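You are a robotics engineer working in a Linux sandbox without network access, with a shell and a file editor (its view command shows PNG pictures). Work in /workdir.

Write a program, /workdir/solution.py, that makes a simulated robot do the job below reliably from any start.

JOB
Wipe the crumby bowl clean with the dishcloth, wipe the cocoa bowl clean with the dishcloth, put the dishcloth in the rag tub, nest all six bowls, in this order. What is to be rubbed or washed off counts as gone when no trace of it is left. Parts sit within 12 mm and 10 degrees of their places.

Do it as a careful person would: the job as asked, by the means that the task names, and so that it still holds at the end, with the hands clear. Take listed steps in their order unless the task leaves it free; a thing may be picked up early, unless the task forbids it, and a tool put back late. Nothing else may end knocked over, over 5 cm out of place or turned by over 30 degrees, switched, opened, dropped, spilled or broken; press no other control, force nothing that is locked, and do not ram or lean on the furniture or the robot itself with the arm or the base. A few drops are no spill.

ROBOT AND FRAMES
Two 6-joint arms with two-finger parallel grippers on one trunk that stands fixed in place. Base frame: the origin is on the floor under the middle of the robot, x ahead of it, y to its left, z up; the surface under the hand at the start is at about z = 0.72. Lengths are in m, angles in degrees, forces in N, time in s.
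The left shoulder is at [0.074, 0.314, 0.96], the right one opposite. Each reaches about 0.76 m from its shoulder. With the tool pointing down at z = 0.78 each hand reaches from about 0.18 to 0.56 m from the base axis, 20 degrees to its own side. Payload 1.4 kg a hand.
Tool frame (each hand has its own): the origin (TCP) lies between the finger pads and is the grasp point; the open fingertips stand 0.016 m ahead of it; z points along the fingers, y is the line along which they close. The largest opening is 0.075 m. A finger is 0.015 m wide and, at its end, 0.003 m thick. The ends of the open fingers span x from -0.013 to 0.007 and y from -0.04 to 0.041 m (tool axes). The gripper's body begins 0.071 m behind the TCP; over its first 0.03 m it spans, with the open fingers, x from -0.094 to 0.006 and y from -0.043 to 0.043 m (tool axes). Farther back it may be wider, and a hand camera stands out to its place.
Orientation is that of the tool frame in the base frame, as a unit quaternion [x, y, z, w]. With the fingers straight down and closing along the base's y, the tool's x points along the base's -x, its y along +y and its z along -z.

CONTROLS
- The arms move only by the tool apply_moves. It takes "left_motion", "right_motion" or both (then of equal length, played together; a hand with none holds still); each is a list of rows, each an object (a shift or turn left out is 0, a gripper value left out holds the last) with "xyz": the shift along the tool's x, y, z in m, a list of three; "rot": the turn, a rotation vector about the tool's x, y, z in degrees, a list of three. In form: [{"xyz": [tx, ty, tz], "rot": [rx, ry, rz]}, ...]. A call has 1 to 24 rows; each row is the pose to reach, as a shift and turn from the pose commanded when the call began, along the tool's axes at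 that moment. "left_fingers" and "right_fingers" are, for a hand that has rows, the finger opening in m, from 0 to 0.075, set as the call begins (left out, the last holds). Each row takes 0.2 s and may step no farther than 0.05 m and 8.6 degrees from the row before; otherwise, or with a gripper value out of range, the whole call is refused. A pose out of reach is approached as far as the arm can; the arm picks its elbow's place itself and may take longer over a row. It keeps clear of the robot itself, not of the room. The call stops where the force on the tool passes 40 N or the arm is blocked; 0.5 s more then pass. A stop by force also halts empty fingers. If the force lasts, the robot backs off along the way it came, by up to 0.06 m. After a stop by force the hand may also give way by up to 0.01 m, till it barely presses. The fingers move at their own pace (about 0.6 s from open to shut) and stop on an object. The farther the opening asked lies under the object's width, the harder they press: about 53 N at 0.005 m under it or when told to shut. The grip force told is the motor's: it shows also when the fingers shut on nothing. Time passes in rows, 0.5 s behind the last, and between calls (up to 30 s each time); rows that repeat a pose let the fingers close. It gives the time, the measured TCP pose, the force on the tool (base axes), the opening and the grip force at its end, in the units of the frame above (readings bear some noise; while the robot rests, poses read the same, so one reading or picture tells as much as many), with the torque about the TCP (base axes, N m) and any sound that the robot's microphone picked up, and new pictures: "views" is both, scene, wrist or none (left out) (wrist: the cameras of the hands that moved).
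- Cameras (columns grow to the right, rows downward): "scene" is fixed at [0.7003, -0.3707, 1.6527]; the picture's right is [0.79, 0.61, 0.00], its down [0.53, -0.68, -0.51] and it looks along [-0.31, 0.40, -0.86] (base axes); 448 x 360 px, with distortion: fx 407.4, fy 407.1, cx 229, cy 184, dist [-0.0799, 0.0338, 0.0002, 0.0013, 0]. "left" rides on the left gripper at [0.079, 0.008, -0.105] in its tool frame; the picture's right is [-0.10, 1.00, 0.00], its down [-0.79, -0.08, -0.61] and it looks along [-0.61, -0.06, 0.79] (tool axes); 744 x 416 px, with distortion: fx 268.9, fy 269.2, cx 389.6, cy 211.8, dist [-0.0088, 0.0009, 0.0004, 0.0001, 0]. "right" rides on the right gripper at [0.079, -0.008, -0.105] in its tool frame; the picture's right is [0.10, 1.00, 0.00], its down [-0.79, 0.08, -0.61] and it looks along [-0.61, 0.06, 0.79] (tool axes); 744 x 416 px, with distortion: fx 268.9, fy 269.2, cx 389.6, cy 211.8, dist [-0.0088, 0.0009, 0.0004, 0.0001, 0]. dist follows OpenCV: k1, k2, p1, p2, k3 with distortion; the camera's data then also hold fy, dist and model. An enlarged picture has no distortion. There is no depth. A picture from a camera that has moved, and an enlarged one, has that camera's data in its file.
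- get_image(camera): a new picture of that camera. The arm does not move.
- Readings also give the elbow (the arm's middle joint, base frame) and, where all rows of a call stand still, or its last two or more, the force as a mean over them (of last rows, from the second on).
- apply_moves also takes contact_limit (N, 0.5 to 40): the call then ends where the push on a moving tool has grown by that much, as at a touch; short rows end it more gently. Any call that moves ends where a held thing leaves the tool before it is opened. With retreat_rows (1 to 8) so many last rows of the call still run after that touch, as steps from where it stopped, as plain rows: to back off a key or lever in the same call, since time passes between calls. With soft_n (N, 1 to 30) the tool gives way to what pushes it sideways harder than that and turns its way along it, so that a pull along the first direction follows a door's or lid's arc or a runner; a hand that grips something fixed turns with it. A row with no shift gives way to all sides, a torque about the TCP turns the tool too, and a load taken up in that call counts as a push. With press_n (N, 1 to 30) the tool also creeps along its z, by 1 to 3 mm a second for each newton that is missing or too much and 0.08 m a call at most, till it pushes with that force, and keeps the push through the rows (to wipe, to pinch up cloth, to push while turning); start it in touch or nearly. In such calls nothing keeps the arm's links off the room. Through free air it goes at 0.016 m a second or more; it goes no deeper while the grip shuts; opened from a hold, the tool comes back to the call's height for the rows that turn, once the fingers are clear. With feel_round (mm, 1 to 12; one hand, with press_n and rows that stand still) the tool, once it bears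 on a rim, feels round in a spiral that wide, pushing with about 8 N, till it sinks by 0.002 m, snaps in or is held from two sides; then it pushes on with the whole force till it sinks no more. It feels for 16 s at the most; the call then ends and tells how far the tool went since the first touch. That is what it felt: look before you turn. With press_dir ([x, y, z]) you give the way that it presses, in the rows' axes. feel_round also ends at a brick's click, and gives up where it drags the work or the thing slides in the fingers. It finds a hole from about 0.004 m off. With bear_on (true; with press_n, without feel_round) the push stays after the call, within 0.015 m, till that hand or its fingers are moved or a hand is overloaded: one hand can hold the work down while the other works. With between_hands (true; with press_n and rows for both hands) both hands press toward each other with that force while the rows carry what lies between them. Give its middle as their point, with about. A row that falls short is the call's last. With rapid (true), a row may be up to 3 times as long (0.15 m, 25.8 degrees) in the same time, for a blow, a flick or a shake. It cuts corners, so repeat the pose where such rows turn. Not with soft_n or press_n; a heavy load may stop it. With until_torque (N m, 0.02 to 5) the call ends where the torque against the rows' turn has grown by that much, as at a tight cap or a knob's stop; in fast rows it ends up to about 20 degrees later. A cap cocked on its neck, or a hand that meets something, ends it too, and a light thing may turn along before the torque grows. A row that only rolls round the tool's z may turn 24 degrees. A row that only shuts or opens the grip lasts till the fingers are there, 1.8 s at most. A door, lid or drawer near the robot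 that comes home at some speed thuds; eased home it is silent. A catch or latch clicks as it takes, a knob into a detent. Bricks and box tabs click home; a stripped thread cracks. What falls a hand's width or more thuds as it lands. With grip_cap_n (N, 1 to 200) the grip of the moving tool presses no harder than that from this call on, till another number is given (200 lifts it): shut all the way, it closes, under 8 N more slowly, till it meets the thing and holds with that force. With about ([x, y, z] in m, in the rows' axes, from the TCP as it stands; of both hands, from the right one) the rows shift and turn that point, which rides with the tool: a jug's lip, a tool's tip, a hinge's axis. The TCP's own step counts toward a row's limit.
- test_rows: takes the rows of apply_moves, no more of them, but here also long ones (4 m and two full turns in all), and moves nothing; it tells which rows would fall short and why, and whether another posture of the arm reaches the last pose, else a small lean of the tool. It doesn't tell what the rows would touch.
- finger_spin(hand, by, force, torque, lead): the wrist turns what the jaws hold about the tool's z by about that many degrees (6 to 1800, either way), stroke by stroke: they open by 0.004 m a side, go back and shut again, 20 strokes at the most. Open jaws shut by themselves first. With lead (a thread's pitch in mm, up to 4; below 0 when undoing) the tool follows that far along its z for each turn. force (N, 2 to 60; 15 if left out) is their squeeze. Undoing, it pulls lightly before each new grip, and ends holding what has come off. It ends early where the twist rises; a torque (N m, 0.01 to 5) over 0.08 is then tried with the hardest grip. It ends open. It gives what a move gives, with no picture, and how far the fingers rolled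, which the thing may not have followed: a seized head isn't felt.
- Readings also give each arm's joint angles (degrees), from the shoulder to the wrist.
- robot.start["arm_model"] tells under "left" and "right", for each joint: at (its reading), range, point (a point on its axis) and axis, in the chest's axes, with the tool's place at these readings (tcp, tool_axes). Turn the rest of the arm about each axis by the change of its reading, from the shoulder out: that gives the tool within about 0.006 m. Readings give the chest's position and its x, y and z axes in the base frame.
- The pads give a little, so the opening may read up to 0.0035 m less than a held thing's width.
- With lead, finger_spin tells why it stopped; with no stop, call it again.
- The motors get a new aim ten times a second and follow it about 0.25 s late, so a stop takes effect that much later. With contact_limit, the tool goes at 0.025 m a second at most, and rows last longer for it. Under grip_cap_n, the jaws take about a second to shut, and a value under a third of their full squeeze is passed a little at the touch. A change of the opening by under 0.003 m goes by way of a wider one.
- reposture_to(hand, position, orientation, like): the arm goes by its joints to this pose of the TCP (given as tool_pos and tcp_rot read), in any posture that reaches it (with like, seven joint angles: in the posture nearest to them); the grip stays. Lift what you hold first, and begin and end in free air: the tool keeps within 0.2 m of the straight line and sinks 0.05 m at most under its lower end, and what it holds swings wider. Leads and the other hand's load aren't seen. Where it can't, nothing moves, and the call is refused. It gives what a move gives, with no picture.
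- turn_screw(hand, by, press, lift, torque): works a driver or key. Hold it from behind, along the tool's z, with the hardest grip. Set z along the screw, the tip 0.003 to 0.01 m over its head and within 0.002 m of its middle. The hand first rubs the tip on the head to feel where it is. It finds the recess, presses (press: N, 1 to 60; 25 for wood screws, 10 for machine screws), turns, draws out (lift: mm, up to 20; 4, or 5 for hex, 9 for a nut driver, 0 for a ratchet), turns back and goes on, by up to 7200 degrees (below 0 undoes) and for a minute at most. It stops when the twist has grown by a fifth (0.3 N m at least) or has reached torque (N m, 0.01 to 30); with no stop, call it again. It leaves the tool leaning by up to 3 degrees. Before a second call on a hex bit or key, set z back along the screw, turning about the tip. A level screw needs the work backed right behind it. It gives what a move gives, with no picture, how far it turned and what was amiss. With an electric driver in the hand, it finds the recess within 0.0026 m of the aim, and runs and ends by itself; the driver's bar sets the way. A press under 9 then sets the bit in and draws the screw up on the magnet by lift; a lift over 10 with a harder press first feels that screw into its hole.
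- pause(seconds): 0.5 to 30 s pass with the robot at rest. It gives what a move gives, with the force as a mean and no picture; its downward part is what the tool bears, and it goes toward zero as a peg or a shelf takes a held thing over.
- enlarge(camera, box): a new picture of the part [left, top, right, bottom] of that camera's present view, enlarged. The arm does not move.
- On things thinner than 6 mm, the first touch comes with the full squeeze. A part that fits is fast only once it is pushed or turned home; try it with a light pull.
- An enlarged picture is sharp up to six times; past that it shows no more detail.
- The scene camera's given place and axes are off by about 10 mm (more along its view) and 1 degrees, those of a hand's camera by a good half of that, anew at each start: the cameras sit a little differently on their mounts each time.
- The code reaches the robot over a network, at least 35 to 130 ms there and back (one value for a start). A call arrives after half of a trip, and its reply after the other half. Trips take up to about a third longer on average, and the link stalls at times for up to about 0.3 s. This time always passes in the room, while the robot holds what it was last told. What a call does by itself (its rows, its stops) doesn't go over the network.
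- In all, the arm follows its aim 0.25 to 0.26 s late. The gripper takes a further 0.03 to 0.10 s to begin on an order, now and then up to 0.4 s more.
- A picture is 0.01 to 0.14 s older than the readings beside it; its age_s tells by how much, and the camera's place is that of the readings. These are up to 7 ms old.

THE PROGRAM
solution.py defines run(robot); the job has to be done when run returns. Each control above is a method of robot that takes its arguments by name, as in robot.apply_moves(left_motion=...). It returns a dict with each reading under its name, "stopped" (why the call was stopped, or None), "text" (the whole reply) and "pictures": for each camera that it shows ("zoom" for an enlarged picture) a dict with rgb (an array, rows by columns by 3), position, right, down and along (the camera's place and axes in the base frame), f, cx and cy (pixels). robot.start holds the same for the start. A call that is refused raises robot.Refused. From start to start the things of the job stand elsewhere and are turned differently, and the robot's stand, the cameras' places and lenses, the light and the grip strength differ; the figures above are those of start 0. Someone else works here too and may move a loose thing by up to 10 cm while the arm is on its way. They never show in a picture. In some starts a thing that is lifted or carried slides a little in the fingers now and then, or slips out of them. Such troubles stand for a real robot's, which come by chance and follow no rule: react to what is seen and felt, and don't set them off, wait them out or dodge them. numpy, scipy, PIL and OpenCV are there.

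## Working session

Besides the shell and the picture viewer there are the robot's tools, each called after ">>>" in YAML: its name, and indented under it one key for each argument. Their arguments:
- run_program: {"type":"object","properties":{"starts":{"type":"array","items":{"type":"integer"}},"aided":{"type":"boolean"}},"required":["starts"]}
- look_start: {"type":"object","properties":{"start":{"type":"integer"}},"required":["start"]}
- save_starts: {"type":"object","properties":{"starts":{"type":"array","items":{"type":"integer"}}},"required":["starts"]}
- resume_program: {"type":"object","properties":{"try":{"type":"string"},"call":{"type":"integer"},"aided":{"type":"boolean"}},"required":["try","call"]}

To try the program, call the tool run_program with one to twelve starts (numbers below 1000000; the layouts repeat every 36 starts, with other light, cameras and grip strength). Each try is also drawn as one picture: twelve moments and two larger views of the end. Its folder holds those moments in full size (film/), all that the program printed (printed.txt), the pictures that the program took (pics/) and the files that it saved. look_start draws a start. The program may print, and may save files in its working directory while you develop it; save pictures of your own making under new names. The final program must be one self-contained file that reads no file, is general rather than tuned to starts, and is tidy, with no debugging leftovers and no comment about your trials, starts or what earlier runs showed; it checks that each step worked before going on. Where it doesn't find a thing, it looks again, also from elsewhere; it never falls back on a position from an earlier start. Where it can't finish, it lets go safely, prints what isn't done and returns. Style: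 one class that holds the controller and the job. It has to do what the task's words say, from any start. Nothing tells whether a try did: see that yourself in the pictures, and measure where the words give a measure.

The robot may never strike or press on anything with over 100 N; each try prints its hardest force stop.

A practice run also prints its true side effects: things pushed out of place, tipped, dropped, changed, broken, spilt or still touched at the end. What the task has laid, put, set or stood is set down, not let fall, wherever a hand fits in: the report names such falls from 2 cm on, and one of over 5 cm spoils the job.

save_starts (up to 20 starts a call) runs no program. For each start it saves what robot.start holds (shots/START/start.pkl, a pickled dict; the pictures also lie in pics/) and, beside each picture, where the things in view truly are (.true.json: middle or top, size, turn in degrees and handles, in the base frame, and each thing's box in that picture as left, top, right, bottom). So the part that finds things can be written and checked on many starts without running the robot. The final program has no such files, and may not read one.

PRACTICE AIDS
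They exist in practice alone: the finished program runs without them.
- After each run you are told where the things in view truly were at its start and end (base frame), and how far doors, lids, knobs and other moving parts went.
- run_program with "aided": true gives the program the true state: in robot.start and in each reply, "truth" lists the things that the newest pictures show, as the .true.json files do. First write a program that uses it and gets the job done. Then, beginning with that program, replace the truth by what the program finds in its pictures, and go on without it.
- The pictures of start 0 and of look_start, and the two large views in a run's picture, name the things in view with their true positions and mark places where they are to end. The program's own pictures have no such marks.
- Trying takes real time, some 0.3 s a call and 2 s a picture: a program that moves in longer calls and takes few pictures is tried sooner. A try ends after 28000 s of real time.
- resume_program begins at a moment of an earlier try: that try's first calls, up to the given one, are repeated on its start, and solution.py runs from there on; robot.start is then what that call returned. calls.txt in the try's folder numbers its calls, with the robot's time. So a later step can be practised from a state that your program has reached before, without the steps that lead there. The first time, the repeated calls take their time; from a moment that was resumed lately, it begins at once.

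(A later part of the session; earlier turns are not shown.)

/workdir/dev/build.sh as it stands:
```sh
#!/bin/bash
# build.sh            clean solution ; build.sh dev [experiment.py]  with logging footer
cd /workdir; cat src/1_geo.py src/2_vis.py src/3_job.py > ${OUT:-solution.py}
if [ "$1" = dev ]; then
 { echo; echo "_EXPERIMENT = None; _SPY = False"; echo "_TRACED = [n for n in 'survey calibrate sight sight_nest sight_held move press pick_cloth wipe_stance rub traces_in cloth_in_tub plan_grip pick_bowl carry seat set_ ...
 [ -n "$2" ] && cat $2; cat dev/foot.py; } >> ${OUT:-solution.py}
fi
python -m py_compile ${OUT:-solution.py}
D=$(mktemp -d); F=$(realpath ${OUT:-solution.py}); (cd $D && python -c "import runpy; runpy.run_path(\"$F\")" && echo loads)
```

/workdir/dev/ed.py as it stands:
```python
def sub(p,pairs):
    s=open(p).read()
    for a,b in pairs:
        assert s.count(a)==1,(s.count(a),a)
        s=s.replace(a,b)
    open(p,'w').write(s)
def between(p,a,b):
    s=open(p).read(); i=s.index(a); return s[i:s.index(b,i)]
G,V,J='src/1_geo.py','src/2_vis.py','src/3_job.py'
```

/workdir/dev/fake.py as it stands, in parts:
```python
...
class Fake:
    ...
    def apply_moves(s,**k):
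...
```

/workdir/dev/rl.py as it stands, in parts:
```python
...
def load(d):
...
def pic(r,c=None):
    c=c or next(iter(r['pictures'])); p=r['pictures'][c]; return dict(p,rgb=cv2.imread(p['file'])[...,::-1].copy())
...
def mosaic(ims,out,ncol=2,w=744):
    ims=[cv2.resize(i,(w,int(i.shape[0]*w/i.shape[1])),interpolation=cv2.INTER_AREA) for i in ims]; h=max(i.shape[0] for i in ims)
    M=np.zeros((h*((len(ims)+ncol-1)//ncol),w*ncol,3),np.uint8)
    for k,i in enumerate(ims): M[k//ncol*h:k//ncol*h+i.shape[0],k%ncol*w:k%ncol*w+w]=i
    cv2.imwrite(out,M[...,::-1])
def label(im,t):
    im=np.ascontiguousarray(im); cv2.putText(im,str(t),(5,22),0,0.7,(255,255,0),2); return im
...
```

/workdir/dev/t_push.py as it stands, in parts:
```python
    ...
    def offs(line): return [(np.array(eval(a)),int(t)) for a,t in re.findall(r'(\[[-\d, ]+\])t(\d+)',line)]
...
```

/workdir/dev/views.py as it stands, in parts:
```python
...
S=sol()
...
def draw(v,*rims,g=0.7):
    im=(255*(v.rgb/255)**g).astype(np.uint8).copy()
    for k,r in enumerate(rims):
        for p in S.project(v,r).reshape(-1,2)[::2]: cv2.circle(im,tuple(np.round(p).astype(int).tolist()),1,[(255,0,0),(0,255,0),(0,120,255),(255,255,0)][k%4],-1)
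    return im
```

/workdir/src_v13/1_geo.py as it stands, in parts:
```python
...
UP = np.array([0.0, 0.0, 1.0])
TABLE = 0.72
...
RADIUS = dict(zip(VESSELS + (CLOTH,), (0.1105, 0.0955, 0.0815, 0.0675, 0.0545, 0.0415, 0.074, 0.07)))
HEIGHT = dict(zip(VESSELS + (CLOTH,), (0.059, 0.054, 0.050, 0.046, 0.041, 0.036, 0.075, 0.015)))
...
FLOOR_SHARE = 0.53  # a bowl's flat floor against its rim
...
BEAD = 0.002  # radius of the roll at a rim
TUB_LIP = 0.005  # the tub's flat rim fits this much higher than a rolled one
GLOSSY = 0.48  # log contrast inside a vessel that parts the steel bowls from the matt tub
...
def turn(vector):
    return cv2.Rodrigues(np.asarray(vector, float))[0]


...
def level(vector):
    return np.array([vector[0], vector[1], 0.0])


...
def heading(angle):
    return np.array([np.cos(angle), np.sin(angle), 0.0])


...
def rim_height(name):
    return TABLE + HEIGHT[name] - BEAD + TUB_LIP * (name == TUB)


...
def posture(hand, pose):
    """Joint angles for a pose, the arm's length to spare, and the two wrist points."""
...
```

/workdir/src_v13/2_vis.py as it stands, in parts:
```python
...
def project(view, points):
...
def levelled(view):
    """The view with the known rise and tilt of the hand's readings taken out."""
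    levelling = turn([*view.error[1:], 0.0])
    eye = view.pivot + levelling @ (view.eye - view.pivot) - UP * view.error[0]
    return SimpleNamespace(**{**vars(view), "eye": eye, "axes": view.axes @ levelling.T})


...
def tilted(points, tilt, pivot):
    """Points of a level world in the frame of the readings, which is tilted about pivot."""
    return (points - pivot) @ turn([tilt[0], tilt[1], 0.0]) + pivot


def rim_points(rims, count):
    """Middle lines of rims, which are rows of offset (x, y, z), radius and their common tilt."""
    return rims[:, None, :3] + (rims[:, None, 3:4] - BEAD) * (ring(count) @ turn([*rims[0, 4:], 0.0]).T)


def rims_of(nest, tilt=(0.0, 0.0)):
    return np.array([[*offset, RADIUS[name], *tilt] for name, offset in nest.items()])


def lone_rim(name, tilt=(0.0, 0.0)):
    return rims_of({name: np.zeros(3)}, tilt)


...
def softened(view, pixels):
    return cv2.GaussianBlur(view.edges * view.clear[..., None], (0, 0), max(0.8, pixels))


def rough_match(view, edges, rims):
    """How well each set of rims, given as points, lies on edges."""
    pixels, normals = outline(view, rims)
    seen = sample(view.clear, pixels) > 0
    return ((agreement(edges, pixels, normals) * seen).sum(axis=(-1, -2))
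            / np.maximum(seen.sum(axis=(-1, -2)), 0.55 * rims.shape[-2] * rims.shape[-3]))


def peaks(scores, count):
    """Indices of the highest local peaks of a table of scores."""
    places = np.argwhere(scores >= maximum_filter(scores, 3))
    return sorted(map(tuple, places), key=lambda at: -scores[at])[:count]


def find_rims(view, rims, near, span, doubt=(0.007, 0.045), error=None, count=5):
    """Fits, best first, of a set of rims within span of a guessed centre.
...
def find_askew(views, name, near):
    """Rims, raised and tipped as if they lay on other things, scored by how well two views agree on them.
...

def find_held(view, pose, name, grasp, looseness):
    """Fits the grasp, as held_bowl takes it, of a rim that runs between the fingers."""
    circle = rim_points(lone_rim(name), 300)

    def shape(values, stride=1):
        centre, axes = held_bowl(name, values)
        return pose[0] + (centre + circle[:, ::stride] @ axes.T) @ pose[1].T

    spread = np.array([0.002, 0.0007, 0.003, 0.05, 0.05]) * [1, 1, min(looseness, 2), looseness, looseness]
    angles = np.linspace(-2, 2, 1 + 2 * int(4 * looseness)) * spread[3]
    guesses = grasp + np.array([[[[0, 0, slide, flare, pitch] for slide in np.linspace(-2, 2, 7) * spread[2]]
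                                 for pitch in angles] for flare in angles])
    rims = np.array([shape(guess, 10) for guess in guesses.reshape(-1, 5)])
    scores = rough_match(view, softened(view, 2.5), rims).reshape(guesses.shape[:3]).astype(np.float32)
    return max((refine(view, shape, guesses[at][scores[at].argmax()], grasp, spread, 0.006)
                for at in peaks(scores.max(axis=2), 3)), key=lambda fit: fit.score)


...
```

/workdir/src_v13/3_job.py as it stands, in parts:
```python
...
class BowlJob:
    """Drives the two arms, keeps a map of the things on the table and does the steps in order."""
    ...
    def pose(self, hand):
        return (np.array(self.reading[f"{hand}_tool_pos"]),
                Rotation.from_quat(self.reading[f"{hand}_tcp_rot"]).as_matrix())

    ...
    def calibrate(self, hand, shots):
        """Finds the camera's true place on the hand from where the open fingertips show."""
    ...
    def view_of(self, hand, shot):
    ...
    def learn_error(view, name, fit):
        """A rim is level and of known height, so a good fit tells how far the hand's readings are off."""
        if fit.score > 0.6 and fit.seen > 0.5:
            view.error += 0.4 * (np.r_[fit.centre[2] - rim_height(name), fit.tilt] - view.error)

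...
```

```bash
cd /workdir; cat > solution.py <<'E'
import numpy as np
from scipy.spatial.transform import Rotation
def show(tag, r):
    print(tag, {k: r[k] for k in r if k.startswith('left_') and 'elbow' not in k}, r.get('stopped'))
def tiny(r):
    for t in r.get('truth') or []:
        if 'bowl' in t['name'] and t['size'][0] < .09: print('   ', t['centre'], t['tilt'])
def run(robot):
    r = robot.start; show('start', r); tiny(robot.get_image(camera='left'))
    r = robot.apply_moves(left_motion=[{'xyz': [0, 0, 0]}] * 2, left_fingers=0.0); show('grip', r); tiny(robot.get_image(camera='left'))
    R = Rotation.from_quat(r['left_tcp_rot']).as_matrix()
    r = robot.apply_moves(left_motion=[{'xyz': (R.T @ [0, 0, z]).tolist()} for z in (.008, .015, .022, .03)]); show('lift', r); tiny(robot.get_image(camera='left'))
E
```

```text
(no output)
```

>>> resume_program:
  try: "042_start368"
  call: 247
  aided: true

```text
start 368: the program ran to its end; ended at 338 s after 5 calls; force stops 0; side effects: none; picture: runs/044_start368/film.png
truly, at the start (base frame, m): dishcloth middle [0.415, -0.298, 0.725]; crumby bowl middle [0.563, 0.09, 0.75], turned -90.0 degrees; cocoa bowl middle [0.416, -0.116, 0.747], turned -90.0 degrees; rag tub top [0.705, -0.187, 0.724], turned -86.0 degrees; prep bowl middle [0.466, 0.294, 0.745], turned -94.0 degrees; prep bowl middle [0.794, 0.249, 0.743], turned 47.0 degrees; prep bowl middle [0.466, 0.464, 0.74], turned 18.0 degrees; prep bowl middle [0.391, 0.064, 0.738], turned -84.0 degrees
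truly, at the end (base frame, m): dishcloth middle [0.711, -0.187, 0.736]; crumby bowl middle [0.495, 0.099, 0.75], turned -70.0 degrees; cocoa bowl middle [0.499, 0.102, 0.749], turned -90.0 degrees; rag tub top [0.705, -0.187, 0.724], turned -86.0 degrees; prep bowl middle [0.501, 0.099, 0.749], turned -107.0 degrees; prep bowl middle [0.497, 0.097, 0.749], turned 54.0 degrees; prep bowl middle [0.5, 0.099, 0.749], turned -13.0 degrees; prep bowl middle [0.428, 0.255, 0.738], turned -89.0 degrees
truly, parts that move: pastry box lid flap turns from 90 (shut) to 0 (open) degrees: 0 at the start, 0 to 0 on the way, 0 at the end; pastry box left lid wing turns from 90 (shut) to 0 (open) degrees: 0 at the start, 0 to 0 on the way, 0 at the end; pastry box lid turns from 90 (shut) to 0 (open) degrees: 0 at the start, 0 to 0 on the way, 0 at the end; pastry box right lid wing turns from 90 (shut) to 0 (open) degrees: 0 at the start, 0 to 0 on the way, 0 at the end
start {'left_tool_pos': [0.3451, 0.2701, 0.7493], 'left_tcp_rot': [0.701, 0.692, 0.124, 0.119], 'left_force': [-3.1, -0.4, 1.5], 'left_torque': [0.07, 0.01, 0.07], 'left_gripper_width': 0.0322, 'left_grip_force': 0.2, 'left_joint angles': [18.2, 21.0, 0.0, 149.0, -8.9, 96.4, -73.6]} None
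    [0.402, 0.263, 0.75] 38
grip {'left_tool_pos': [0.3482, 0.2684, 0.7498], 'left_tcp_rot': [0.701, 0.692, 0.123, 0.122], 'left_force': [-2.3, 0.0, 1.6], 'left_mean force': [-2.68, -0.08, 1.87], 'left_torque': [0.0, 0.01, 0.05], 'left_gripper_width': 0.0001, 'left_grip_force': 40.4, 'left_joint angles': [18.1, 21.2, 0.0, 148.5, -8.8, 96.1, -73.6]} None
    [0.428, 0.255, 0.738] 0
lift {'left_tool_pos': [0.3468, 0.2696, 0.7743], 'left_tcp_rot': [0.702, 0.691, 0.123, 0.121], 'left_force': [0.3, 0.4, -5.1], 'left_torque': [0.04, -0.08, -0.05], 'left_gripper_width': 0.0001, 'left_grip_force': 40.0, 'left_joint angles': [17.9, 14.4, 0.0, 147.8, -1.1, 96.0, -73.9]} None
    [0.428, 0.255, 0.738] 0
```

```bash
cd /workdir; cat > dev/uv.py <<'E'
"""views of an unaided run (poses derived from the camera data)"""
import sys; sys.path.insert(0,'dev')
from views import *
from types import SimpleNamespace as NS
class URun:
    def __init__(s,run):
        s.L=load(run); st=pickle.load(open(f"shots/{run.split('start')[1]}/start.pkl",'rb')); s.rel={}
        s.job=S.BowlJob(NS(start=st))
        for h in S.SHOULDER:
            p,R=s.job.pose(h); c=st['pictures'][h]
            s.rel[h]=R.T@(np.array(c['position'])-p), R.T@np.array([c['right'],c['down'],c['along']]).T
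            ns=[n for n,l in enumerate(s.L) if h in l[2].get('pictures',{})][:2]
            s.job.calibrate(h,[(c,)]+[s.shot(n,0.075) for n in ns])
    def shot(s,n,w):
        r=s.L[n][2]; h=next(iter(r['pictures'])); c=pic(r)
        R=Rot.from_matrix(np.array([c['right'],c['down'],c['along']]).T@s.rel[h][1].T).as_matrix()
        return c,(np.array(c['position'])-R@s.rel[h][0],R),w
    def view(s,n,w):
        h=next(iter(s.L[n][2]['pictures'])); sh=s.shot(n,w); v=s.job.view_of(h,sh); v.pose=sh[1]; return v
E
cat > /tmp/q.py <<'E'
import sys; sys.path.insert(0,'dev')
from uv import *
R=URun('042_start368'); print(R.job.mount); ims=[]
for n,w in ((242,.075),(244,.032),(246,.032)):
    v=R.view(n,w); print(n,'pose',np.round(v.pose[0],4),np.round(np.degrees(S.posture('left',v.pose).angles),1))
    fits=S.find_rims(v,S.lone_rim(S.TINY),np.array([.40,.26,S.rim_height(S.TINY)]),0.03)
    for f in fits[:4]: print('   ',np.round(f.centre*1000,1),np.round(np.degrees(f.tilt),1),'%.2f %.2f'%(f.score,f.seen))
    ims.append(draw(v,fits[0].rim,fits[1].rim)[:300,200:600])
for f in sorted(glob.glob('runs/044_start368/pics/*left.png'))[-3:]: ims.append((255*(cv2.imread(f)[...,::-1]/255)**.7).astype(np.uint8)[:300,200:600])
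mosaic(ims,'dev/a.png',3,500)
E
OMP_NUM_THREADS=1 python /tmp/q.py
```

```text
loads
{'left': array([ 0.0832696 ,  0.01173927, -0.10902816]), 'right': array([ 0.08346354, -0.00656021, -0.10016691])}
242 pose [0.4864 0.1472 0.9074] [-25.1  28.   87.8  51.4  -0.2  99.7]
    [390.5 262.1 745.7] [-0.5 -2.8] 0.82 1.00Traceback (most recent call last):
  File "/tmp/q.py", line 8, in <module>
    ims.append(draw(v,fits[0].rim,fits[1].rim)[:300,200:600])
                                  ~~~~^^^
IndexError: list index out of range
```

View /workdir/dev/a.png

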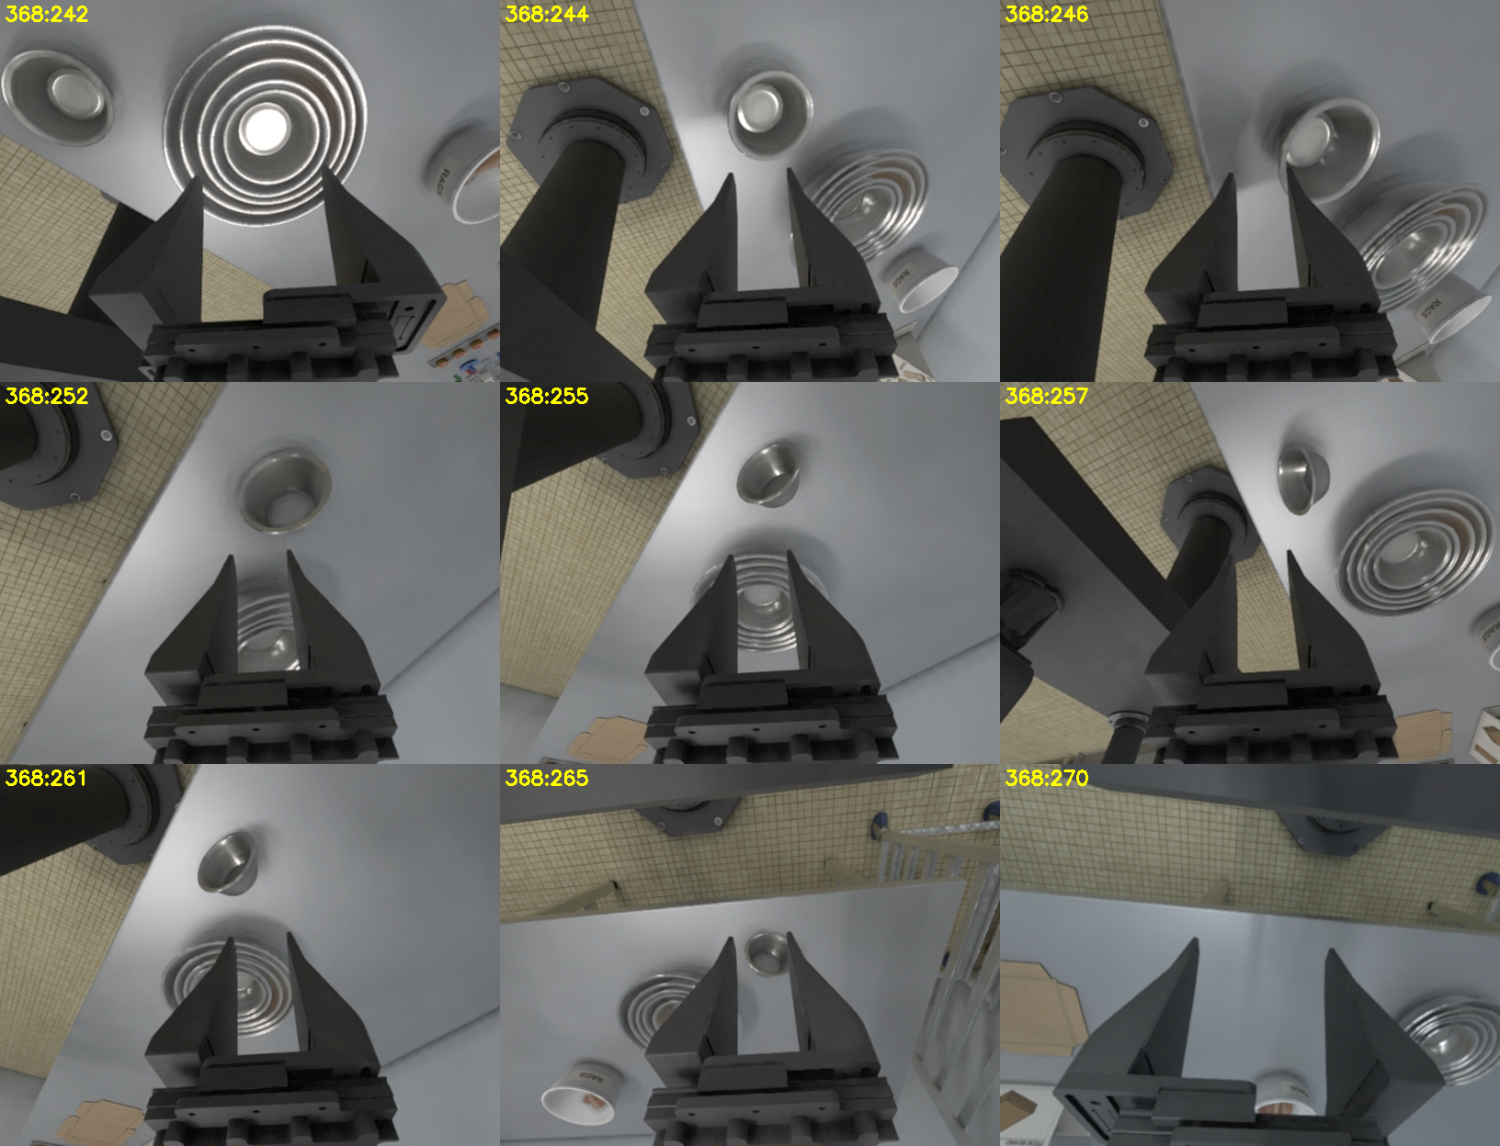

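```bash
cd /workdir; sed -i 's/draw(v,fits\[0\].rim,fits\[1\].rim)/draw(v,*[f.rim for f in fits[:1]])/' /tmp/q.py; OMP_NUM_THREADS=1 python /tmp/q.py
```

```text
loads
{'left': array([ 0.0832696 ,  0.01173927, -0.10902816]), 'right': array([ 0.08346354, -0.00656021, -0.10016691])}
242 pose [0.4864 0.1472 0.9074] [-25.1  28.   87.8  51.4  -0.2  99.7]
    [390.5 262.1 745.7] [-0.5 -2.8] 0.82 1.00
244 pose [0.3371 0.2665 0.8575] [-19.   -4.3 141.4  24.3   5.8  72.1]
    [378.2 263.6 746.1] [0.4 3.3] 0.78 1.00
    [422.9 247.  750.1] [-1.7  0.2] -0.00 1.00
    [422.5 248.6 748.2] [-0.8  0.7] -0.01 1.00
    [419.9 240.3 756.1] [0.2 1.3] -0.02 0.87
246 pose [0.3189 0.2712 0.7798] [-20.1   8.4 154.5  -2.5   7.2  70.7]
    [382.6 262.4 750.8] [-0.1  0.5] 0.94 0.72
    [383.2 240.5 756.3] [ 2.3 -1.5] 0.04 0.57
    [388.3 226.8 749.4] [ 2.2 -2.9] 0.04 0.54
    [388.6 225.7 746.7] [ 2.2 -2. ] 0.03 0.55
```

View /workdir/dev/a.png

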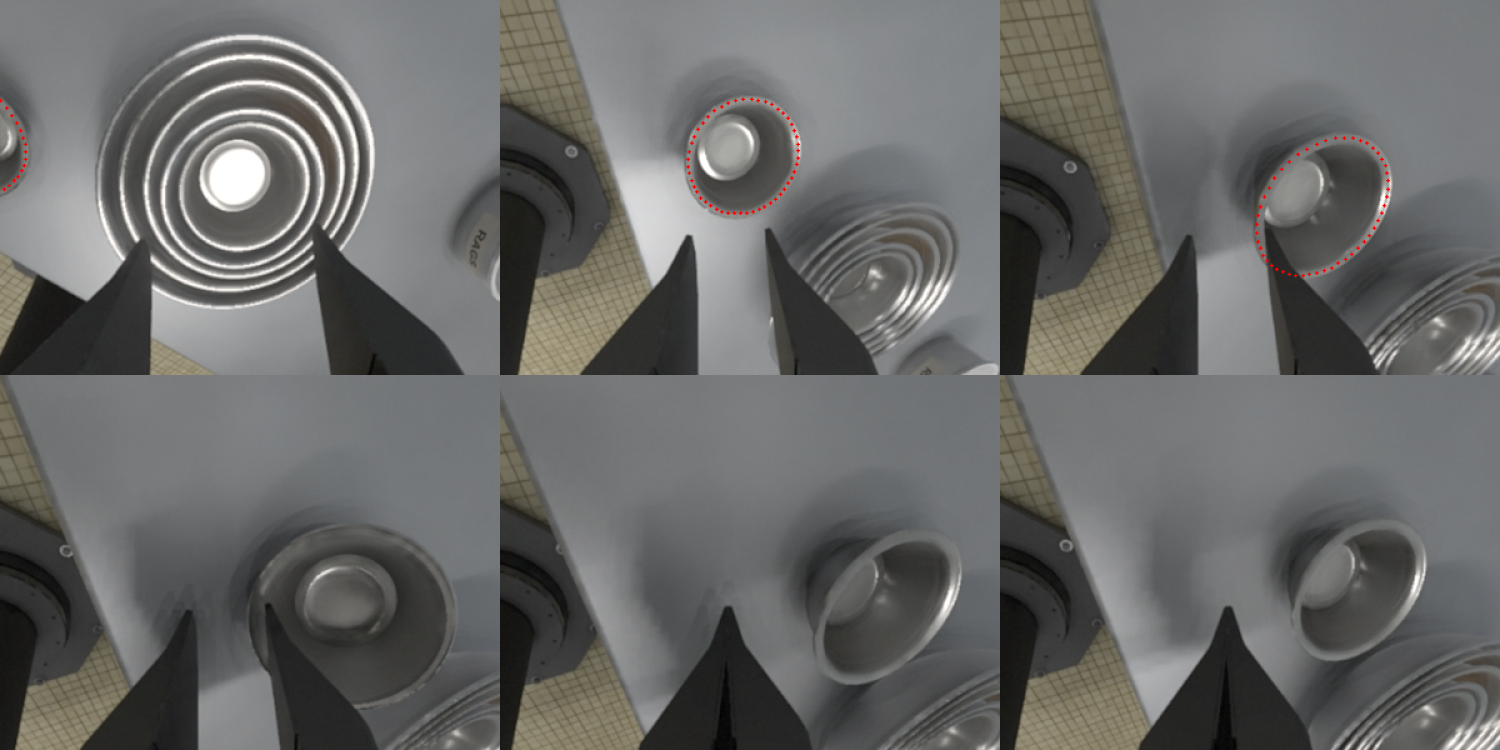

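```bash
cd /workdir; cat > dev/t_line.py <<'E'
import sys,re; sys.path.insert(0,'dev')
from rl import *
from scipy.spatial.transform import Rotation as Rot
rows=[]
for d in sorted(sum((glob.glob(f'runs/{a}_start*') for a in sys.argv[1:]),[])):
    if not os.path.exists(d+'/dbg.txt'): continue
    T=open(d+'/dbg.txt').read().split('\n'); L=None
    for i,line in enumerate(T):
        m=re.match(r'(\d+)-(\d+) t\d+ pick_bowl (\w+) .*?(left|right) .*-> (\w+)',line)
        if not m: continue
        L=L or load(d[5:]); a,b,h=int(m[1]),int(m[2]),m[4]
        g=[k for k in range(a+1,b+1) if L[k][1].get(h+'_fingers')==0.0]
        if not g: continue
        g=g[0]; look=[k for k in range(a+1,g) if L[k][0]=='get_image'][-1]
        P=lambda k:(np.array(L[k][2][h+'_tool_pos']),Rot.from_quat(L[k][2][h+'_tcp_rot']).as_matrix())
        p1,R=P(g-1); ks=[look-1]+list(range(look+1,g)); offs=[R.T@(P(k)[0]-p1)*1000 for k in ks]
        o=[x for x in offs if x[2]<-15][-1]
        rows.append((abs(o[1]),d[5:],m[3],np.round(offs[0]).tolist(),np.round(o).tolist(),m[5]))
rows.sort(reverse=True); print(len(rows),np.percentile([r[0] for r in rows],[50,75,90,97,99]).round(1))
print('along',np.percentile([r[4][2] for r in rows],[1,10,50,90,99]))
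for r in rows[:14]: print(*r[1:])
print([r[1:] for r in rows if r[5]=='False'])
E
OMP_NUM_THREADS=1 python dev/t_line.py '02?' '03[0-2]' '04[01]'
```

```text
346 [ 3.   5.2  7.4  9.  10.6]
along [-48.  -43.  -39.  -35.  -30.9]
040_start260 medium [3.0, 12.0, -52.0] [3.0, 12.0, -52.0] True
041_start280 small [3.0, -11.0, -37.0] [3.0, -11.0, -37.0] True
025_start168 medium [-2.0, -11.0, -36.0] [-2.0, -11.0, -36.0] True
025_start157 small [-1.0, -11.0, -39.0] [-1.0, -11.0, -39.0] True
041_start303 tiny [4.0, 11.0, -37.0] [4.0, 11.0, -37.0] True
040_start259 small [-1.0, 10.0, -30.0] [-1.0, 10.0, -30.0] True
023_start161 small [-5.0, 10.0, -43.0] [-5.0, 10.0, -43.0] True
031_start171 cocoa [1.0, 10.0, -35.0] [1.0, 10.0, -35.0] True
041_start157 small [2.0, -9.0, -42.0] [2.0, -9.0, -42.0] True
041_start297 tiny [5.0, -9.0, -36.0] [5.0, -9.0, -36.0] True
032_start179 crumby [1.0, -9.0, -37.0] [1.0, -9.0, -37.0] True
041_start290 cocoa [0.0, -9.0, -32.0] [0.0, -9.0, -32.0] True
041_start290 small [3.0, -9.0, -35.0] [3.0, -9.0, -35.0] True
030_start218 cocoa [-3.0, -9.0, -36.0] [-3.0, -9.0, -36.0] True
[]
```

```bash
cd /workdir; cat > /tmp/q.py <<'E'
import sys,time; sys.path.insert(0,'dev')
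from uv import *
R=URun('042_start368'); ims=[]; R.job.error['left'][:]=[-.005,0,0.0]
for a,b in ((257,259),(261,263)):
    V=[R.view(n,.032) for n in (a,b)]; t=time.time()
    fits=sorted(S.find_askew(V,S.TINY,np.array([.383,.263,S.rim_height(S.TINY)])),key=lambda f:-f.score); print(time.time()-t)
    for f in fits[:5]: print('   ',np.round(f.state[:3]*1000,1),np.round(np.degrees(f.state[3:]),1),'%.0f'%np.degrees(np.hypot(*f.state[3:])),'%.2f'%f.score)
    f=fits[0]; rim=f.state[:3]+S.rim_points(S.lone_rim(S.TINY,f.state[3:]),60)[0]
    ims+=[draw(S.levelled(v),rim)[:300,200:600] for v in V]
mosaic(ims,'dev/a.png',4,380)
E
OMP_NUM_THREADS=1 python /tmp/q.py; grep -E 'DROP|ASKEW|search_askew|read_nest' runs/038_start240/dbg.txt | tail -22 | cut -c1-210
```

```text
loads
7.9456260204315186
    [472.  175.3 743. ] [61.4 22.9] 66 0.37
    [475.8 174.3 739.7] [62.2 21.1] 66 0.35
    [471.2 174.8 743. ] [61.2 23.4] 66 0.30
    [476.6 174.9 740.8] [62.2 20.6] 66 0.30
    [456.4 185.5 786.9] [42.5 18.2] 46 0.18
7.407055854797363
    [371.7 268.6 752.9] [-21.6 -60.9] 65 0.44
    [470.4 155.9 828.9] [ -0.6 -32.6] 33 0.38
    [488.8 163.4 825.6] [-24.1 -14.9] 28 0.33
    [473.  158.7 826. ] [-37.9 -33.1] 50 0.32
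    [484.6 168.1 758.5] [43.8  6. ] 44 0.31
211 DROP tiny prep bowl 0.028 [-15.   6.  13.] tilt 65 w 0.0
214-214 t314 read_nest tiny prep bowl 0.670 -> False [2, -3] [1, -2] [0, 3] [0, 6] TRUE [0.563, 0.139] [2, -3, -1]t0 [1, -2, -1]t0 [-1, 3, -1]t0 [-2, 6, -1]t0 [-15, 6, 13]t65
216-216 t323 read_nest tiny prep bowl 0.590 -> False [2, -3] [1, -2] [0, 3] [0, 6] TRUE [0.563, 0.139] [2, -3, -1]t0 [1, -2, -1]t0 [-1, 3, -1]t0 [-2, 6, -1]t0 [-15, 6, 13]t65
   ASKEW [0.63, 0.146, 0.805]t46s0.29 [0.581, 0.233, 0.754]t51s0.29
   ASKEW [0.641, 0.171, 0.791]t38s0.39 [0.611, 0.167, 0.811]t36s0.39
216-224 t342 search_askew left tiny prep bowl -> False perch[0.0, 0.0, 0.0] at[0.536, 0.146, 0.0] TRUE[0.548, 0.145, 0.763] t65 
226-226 t351 read_nest tiny prep bowl 0.510 -> False [2, -3] [1, -2] [0, 3] [0, 6] TRUE [0.563, 0.139] [2, -3, -1]t0 [1, -2, -1]t0 [-1, 3, -1]t0 [-2, 6, -1]t0 [-15, 6, 13]t65
   ASKEW [0.626, 0.163, 0.801]t39s0.37 [0.541, 0.139, 0.794]t22s0.36
   ASKEW [0.536, 0.139, 0.804]t44s0.30 [0.595, 0.147, 0.807]t36s0.26
228-236 t370 search_askew left tiny prep bowl -> False perch[0.0, 0.0, 0.0] at[0.536, 0.146, 0.0] TRUE[0.548, 0.145, 0.763] t65 
   ASKEW [0.246, 0.143, 0.817]t45s0.05 [0.252, 0.241, 0.79]t40s0.04
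   ASKEW [0.278, 0.21, 0.749]t65s0.05 [0.269, 0.27, 0.766]t63s0.03
277-285 t458 search_askew left tiny prep bowl -> False perch[0.0, 0.0, 0.0] at[0.186, 0.218, 0.0] TRUE[0.548, 0.145, 0.763] t65 
   ASKEW [0.268, 0.229, 0.767]t57s0.34 [0.268, 0.106, 0.776]t57s0.13
   ASKEW [0.195, 0.144, 0.821]t47s0.08 [0.191, 0.256, 0.824]t53s0.05
326-334 t543 search_askew left tiny prep bowl -> False perch[0.0, 0.0, 0.0] at[0.185, 0.214, 0.0] TRUE[0.548, 0.145, 0.763] t65 
   ASKEW [0.278, 0.131, 0.764]t65s0.31 [0.262, 0.283, 0.762]t64s0.07
   ASKEW [0.129, 0.306, 0.81]t11s0.03 [0.203, 0.157, 0.816]t38s-0.01
375-383 t629 search_askew left tiny prep bowl -> False perch[0.0, 0.0, 0.0] at[0.182, 0.218, 0.0] TRUE[0.548, 0.145, 0.763] t65 
   ASKEW [0.273, 0.126, 0.772]t65s0.24 [0.27, 0.225, 0.751]t64s0.13
   ASKEW [0.195, 0.153, 0.823]t54s0.12 [0.268, 0.298, 0.769]t51s0.05
424-432 t714 search_askew left tiny prep bowl -> False perch[0.0, 0.0, 0.0] at[0.184, 0.216, 0.0] TRUE[0.548, 0.145, 0.763] t65 
```

```bash
cd /workdir; cat > /tmp/q.py <<'E'
import sys,time; sys.path.insert(0,'dev')
from uv import *
R=URun('042_start368'); ims=[]; R.job.error['left'][:]=[-.005,0,0.0]
def crop(v,p):
    u,w=S.project(v,np.array(p)).astype(int); im=np.pad(draw(v),((80,80),(80,80),(0,0))); return cv2.resize(im[w+20:w+140,u+20:u+140],None,fx=3,fy=3,interpolation=cv2.INTER_CUBIC)
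for n in (252,255,257,259,261,263): ims.append(label(crop(R.view(n,.032),[.386,.268,.752]),str(n)))
Q=Run('038_start240')
for n in [k for k in range(213,237) if Q.L[k][0]=='get_image']: ims.append(label(crop(Q.view(n),[.548,.145,.763]),str(n)))
mosaic(ims,'dev/a.png',6,250)
E
OMP_NUM_THREADS=1 python /tmp/q.py
```

```text
loads
```

View /workdir/dev/a.png

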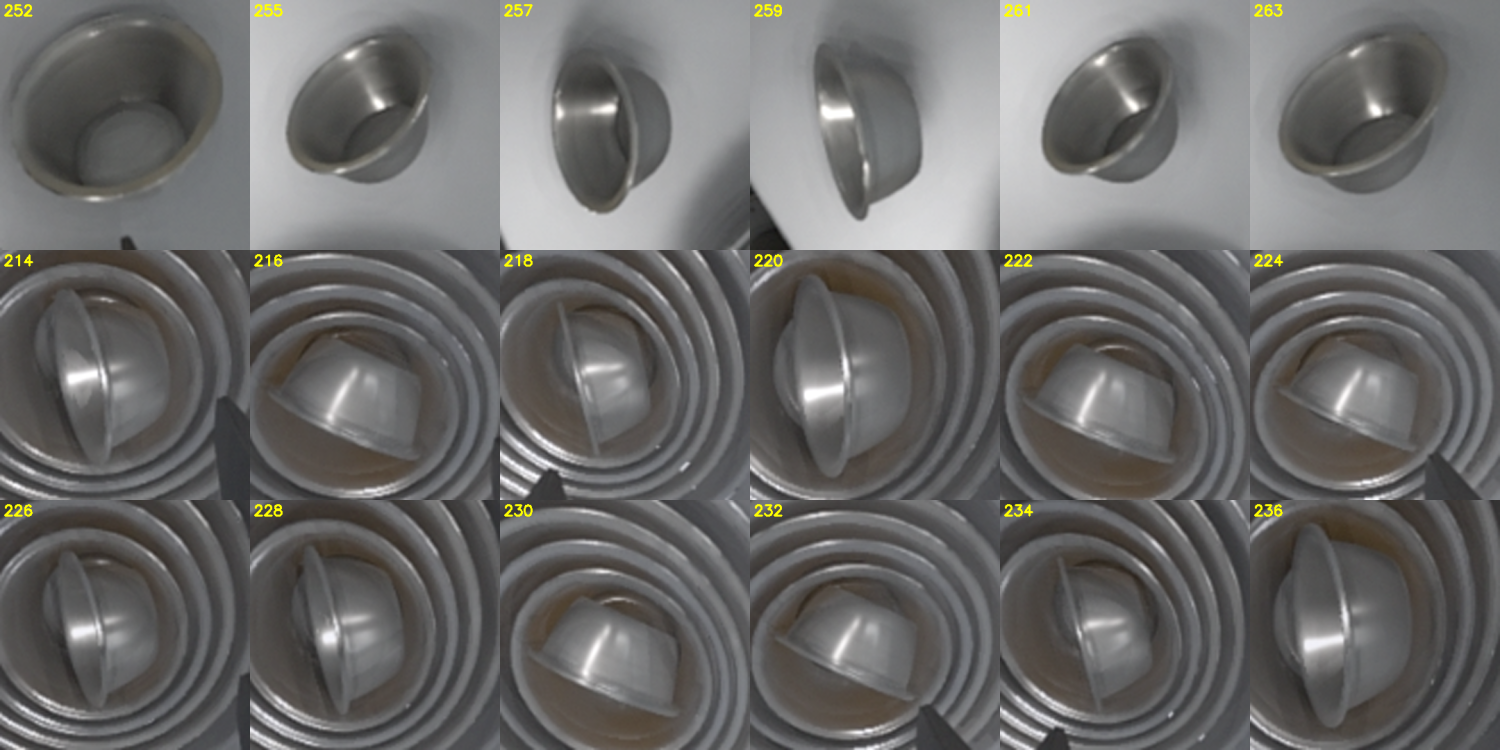

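```bash
cd /workdir; PYTHONPATH=dev python - <<'E'
from ed import *
sub(G,[('''TUB_LIP =''','''TOPPLED = np.radians(66)  # the tilt of a bowl that lies on its side
TUB_LIP =''')])
sub(V,[('''def find_held(''','''def find_toppled(views, name, near):
    """The best match, in all views, of a bowl that lies on its side: its rim's top and the way its mouth faces.

    From above its rim may show edge-on, so the outline of its wall's upper half is matched as well.
    """
    radius, across = RADIUS[name], np.arange(-20, 21) * 0.005
    rim = rim_points(lone_rim(name), 32)[0]
    lip, foot = 0.95 * rim[8:25:2], (FLOOR_SHARE + 0.12) * rim[24:7:-2] - UP * (HEIGHT[name] - 2 * BEAD)
    wall = np.vstack([lip, np.linspace(lip[-1], foot[0], 9)[1:-1], foot, np.linspace(foot[-1], lip[0], 9)[1:-1]])
    angles = np.radians(np.arange(0, 360, 10))
    shapes = [np.array([rim, wall]) @ (turn(UP * angle) @ turn([0.0, TOPPLED, 0.0])).T for angle in angles]
    heights = TABLE + radius * np.sin(TOPPLED) + np.array([0.0, 0.012])
    centres, scores = level(near) + np.stack(np.meshgrid(across, across, heights, indexing="ij"), -1), []
    for view in map(levelled, views):
        edges = softened(view, 0.002 * view.f[0] / np.linalg.norm(near - view.eye))
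        matches = np.float32([rough_match(view, edges, centres[..., None, None, :] + shape) for shape in shapes])
        scores.append(maximum_filter(matches, (1, 3, 3, 1)))
    scores = np.mean(scores, axis=0)
    index, *at = peaks(scores, 1)[0]
    find_toppled.dbg = scores, centres, shapes
    return SimpleNamespace(top=centres[tuple(at)] + shapes[index][0, 16], mouth=heading(angles[index]),
                           score=scores.max())


def find_held(''')])
E
cat > dev/t_top.py <<'E'
import sys,time; sys.path.insert(0,'dev')
from uv import *
R=URun('042_start368'); ims=[]; R.job.error['left'][:]=[-.005,0,0.0]
Q=Run('038_start240'); qs=[k for k in range(217,237) if Q.L[k][0]=='get_image']; print(qs, [l[-20:] for l in Q.dbg if re.match(r'20\d-.* sight',l)][-2:])
def test(V,near,name=S.TINY):
    t=time.time(); f=S.find_toppled(V,name,np.array([*near,S.rim_height(name)])); sc,C,sh=S.find_toppled.dbg
    i,*at=S.peaks(sc,1)[0]; c=C[tuple(at)]
    far=np.linalg.norm(C-c,axis=-1)>0.03; dirs=[k for k in range(36) if np.cos(np.radians(10*(k-i)))<.5]
    print('%.1fs'%(time.time()-t),np.round(f.top,3),i*10,'s%.3f elsewhere %.3f otherdir %.3f'%(f.score,sc.max(0)[far].max(),sc[dirs].max()))
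    for v in V[:1]+V[-1:]:
        v=S.levelled(v); u,w=S.project(v,c).astype(int); im=cv2.resize(np.pad(draw(v),((80,80),(80,80),(0,0)))[w+20:w+140,u+20:u+140],None,fx=3,fy=3,interpolation=cv2.INTER_CUBIC)
        for p in S.project(v,c+sh[i]).reshape(-1,2): cv2.circle(im,tuple(np.round((p-[u-60,w-60])*3+1).astype(int).tolist()),2,(255,0,0),-1)
        ims.append(im)
for ns in ((257,259),(261,263),(257,259,261,263)): test([R.view(n,.032) for n in ns],[.383,.263])
for ns in ((218,220),(222,224),(218,220,222,224),(230,232,234,236),(230,232),(234,236)): test([Q.view(n) for n in ns],[.536,.146])
mosaic(ims,'dev/a.png',6,250)
E
OMP_NUM_THREADS=1 python dev/t_top.py
```

```text
loads
[218, 220, 222, 224, 226, 228, 230, 232, 234, 236] ['0.4, 5.9] E5,1.0,2.5', ' -1.1] w0.0072 F49.5']
2.0s [0.378 0.263 0.806] 160 s0.294 elsewhere 0.246 otherdir 0.246
1.8s [0.378 0.263 0.806] 160 s0.379 elsewhere 0.250 otherdir 0.250
3.0s [0.378 0.263 0.806] 160 s0.336 elsewhere 0.239 otherdir 0.239
1.9s [0.555 0.144 0.806] 350 s0.275 elsewhere 0.264 otherdir 0.264
1.8s [0.576 0.178 0.794] 230 s0.239 elsewhere 0.225 otherdir 0.225
3.1s [0.569 0.18  0.794] 240 s0.241 elsewhere 0.232 otherdir 0.232
3.0s [0.569 0.18  0.794] 240 s0.243 elsewhere 0.242 otherdir 0.242
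1.9s [0.58  0.169 0.794] 210 s0.237 elsewhere 0.221 otherdir 0.216
1.8s [0.555 0.144 0.806] 350 s0.281 elsewhere 0.272 otherdir 0.272
```

View /workdir/dev/a.png

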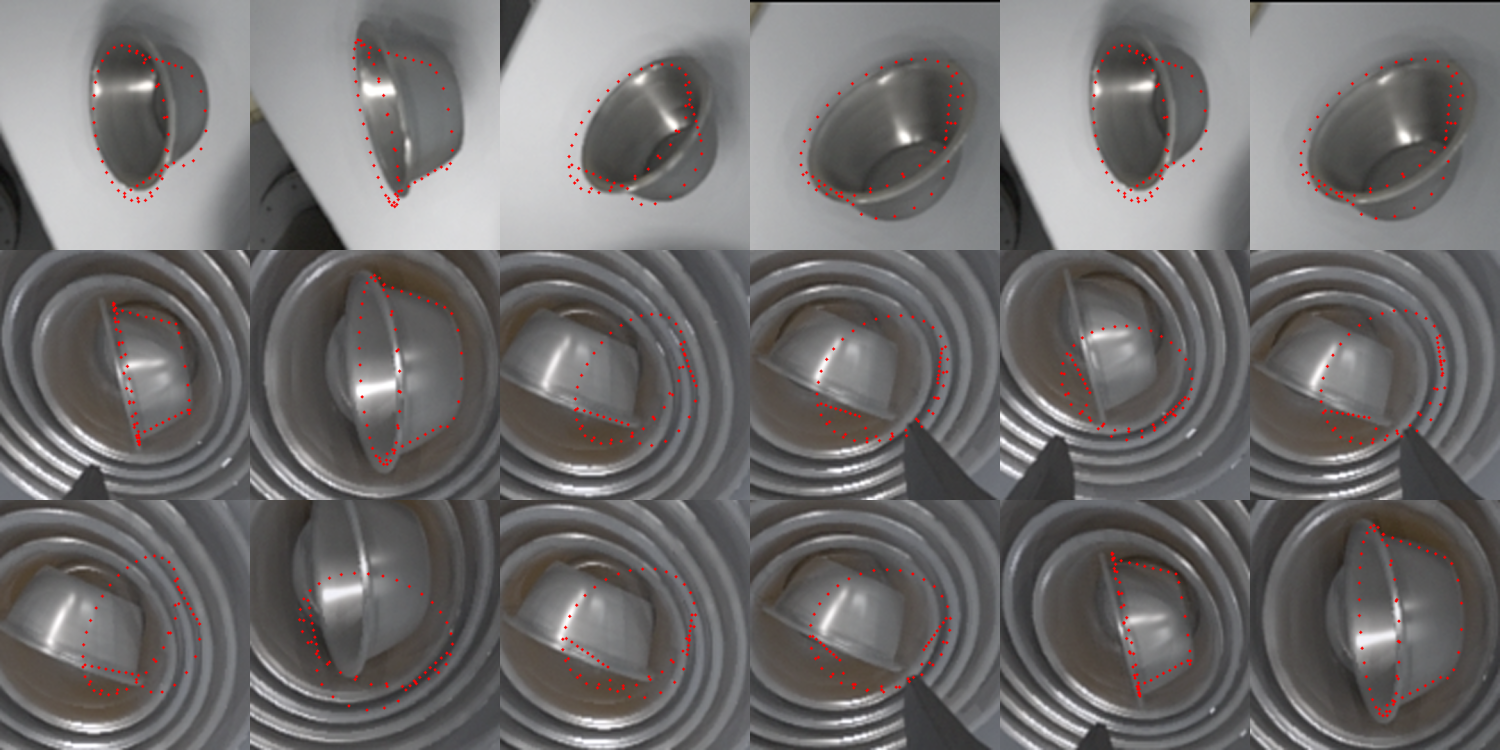

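```bash
cd /workdir; python - <<'E'
s=open('dev/t_top.py').read()
s=s.replace("def test(V,near,name=S.TINY):\n","""def mute(v,c,nest):
    f=S.find_rims(v,S.rims_of(nest),np.array([*c,S.rim_height(S.CRUMBY)]),.03)[0]
    if f.score>.45:
        S.BowlJob.learn_error(v,S.CRUMBY,f)
        cv2.polylines(v.edges,S.project(v,S.tilted(f.centre+S.rim_points(S.rims_of(nest),60),f.tilt,v.pivot)).astype(np.int32),True,(0,0),int(os.environ.get('W',9)))
    print('  (%.2f)'%f.score,end='')
def nest(o): return {n:np.array([x/1000,y/1000,S.HEIGHT[n]-S.HEIGHT[S.CRUMBY]+k*.002]) for k,(n,(x,y)) in enumerate(zip(S.BOWLS,[(0,0)]+o))}
def test(V,near,name=S.TINY):
    e=np.array([.005,.017,.04]) if near[0]>.5 else np.array([-.005,0,0.])
    for v in V:
        v.error=e; mute(v,*(([.563,.139],nest([(2,-3),(1,-2),(0,3),(0,6)])) if near[0]>.5 else ([.495,.099],nest([(4,3),(6,0),(2,-2),(5,0)]))))
""")
open('dev/t_top.py','w').write(s)
E
W=7 OMP_NUM_THREADS=1 python dev/t_top.py & W=10 OMP_NUM_THREADS=1 python dev/t_top.py > /tmp/o; wait; cat /tmp/o
```

```text
loads
[218, 220, 222, 224, 226, 228, 230, 232, 234, 236] ['0.4, 5.9] E5,1.0,2.5', ' -1.1] w0.0072 F49.5']
  (0.77)  (0.82)1.7s [0.378 0.263 0.794] 160 s0.300 elsewhere 0.231 otherdir 0.183
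  (0.76)  (0.79)1.7s [0.378 0.263 0.806] 160 s0.372 elsewhere 0.211 otherdir 0.187
  (0.77)  (0.82)  (0.76)  (0.80)3.0s [0.383 0.263 0.794] 160 s0.329 elsewhere 0.152 otherdir 0.182
  (0.81)  (0.78)2.0s [0.54  0.144 0.806] 350 s0.328 elsewhere 0.162 otherdir 0.220
  (0.80)  (0.78)1.6s [0.545 0.144 0.806] 350 s0.230 elsewhere 0.157 otherdir 0.181
  (0.81)  (0.78)  (0.81)  (0.78)3.2s [0.54  0.144 0.806] 350 s0.281 elsewhere 0.157 otherdir 0.198
  (0.82)  (0.78)  (0.79)  (0.79)3.5s [0.54  0.144 0.806] 350 s0.273 elsewhere 0.162 otherdir 0.192
  (0.82)  (0.78)1.7s [0.545 0.144 0.806] 350 s0.245 elsewhere 0.169 otherdir 0.182
  (0.79)  (0.78)1.6s [0.54  0.144 0.806] 350 s0.314 elsewhere 0.167 otherdir 0.207
loads
[218, 220, 222, 224, 226, 228, 230, 232, 234, 236] ['0.4, 5.9] E5,1.0,2.5', ' -1.1] w0.0072 F49.5']
  (0.77)  (0.82)1.8s [0.378 0.263 0.794] 160 s0.300 elsewhere 0.231 otherdir 0.183
  (0.76)  (0.79)1.5s [0.378 0.263 0.806] 160 s0.372 elsewhere 0.211 otherdir 0.187
  (0.77)  (0.82)  (0.76)  (0.80)2.8s [0.383 0.263 0.794] 160 s0.329 elsewhere 0.152 otherdir 0.182
  (0.81)  (0.78)1.7s [0.54  0.144 0.806] 350 s0.323 elsewhere 0.157 otherdir 0.219
  (0.80)  (0.78)1.8s [0.545 0.144 0.806] 350 s0.228 elsewhere 0.154 otherdir 0.177
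  (0.81)  (0.78)  (0.81)  (0.78)4.0s [0.54  0.144 0.806] 350 s0.279 elsewhere 0.155 otherdir 0.196
  (0.82)  (0.78)  (0.79)  (0.79)3.9s [0.54  0.144 0.806] 350 s0.272 elsewhere 0.159 otherdir 0.188
  (0.82)  (0.78)1.7s [0.545 0.144 0.806] 350 s0.244 elsewhere 0.166 otherdir 0.177
  (0.79)  (0.78)1.7s [0.54  0.144 0.806] 350 s0.312 elsewhere 0.163 otherdir 0.205
```

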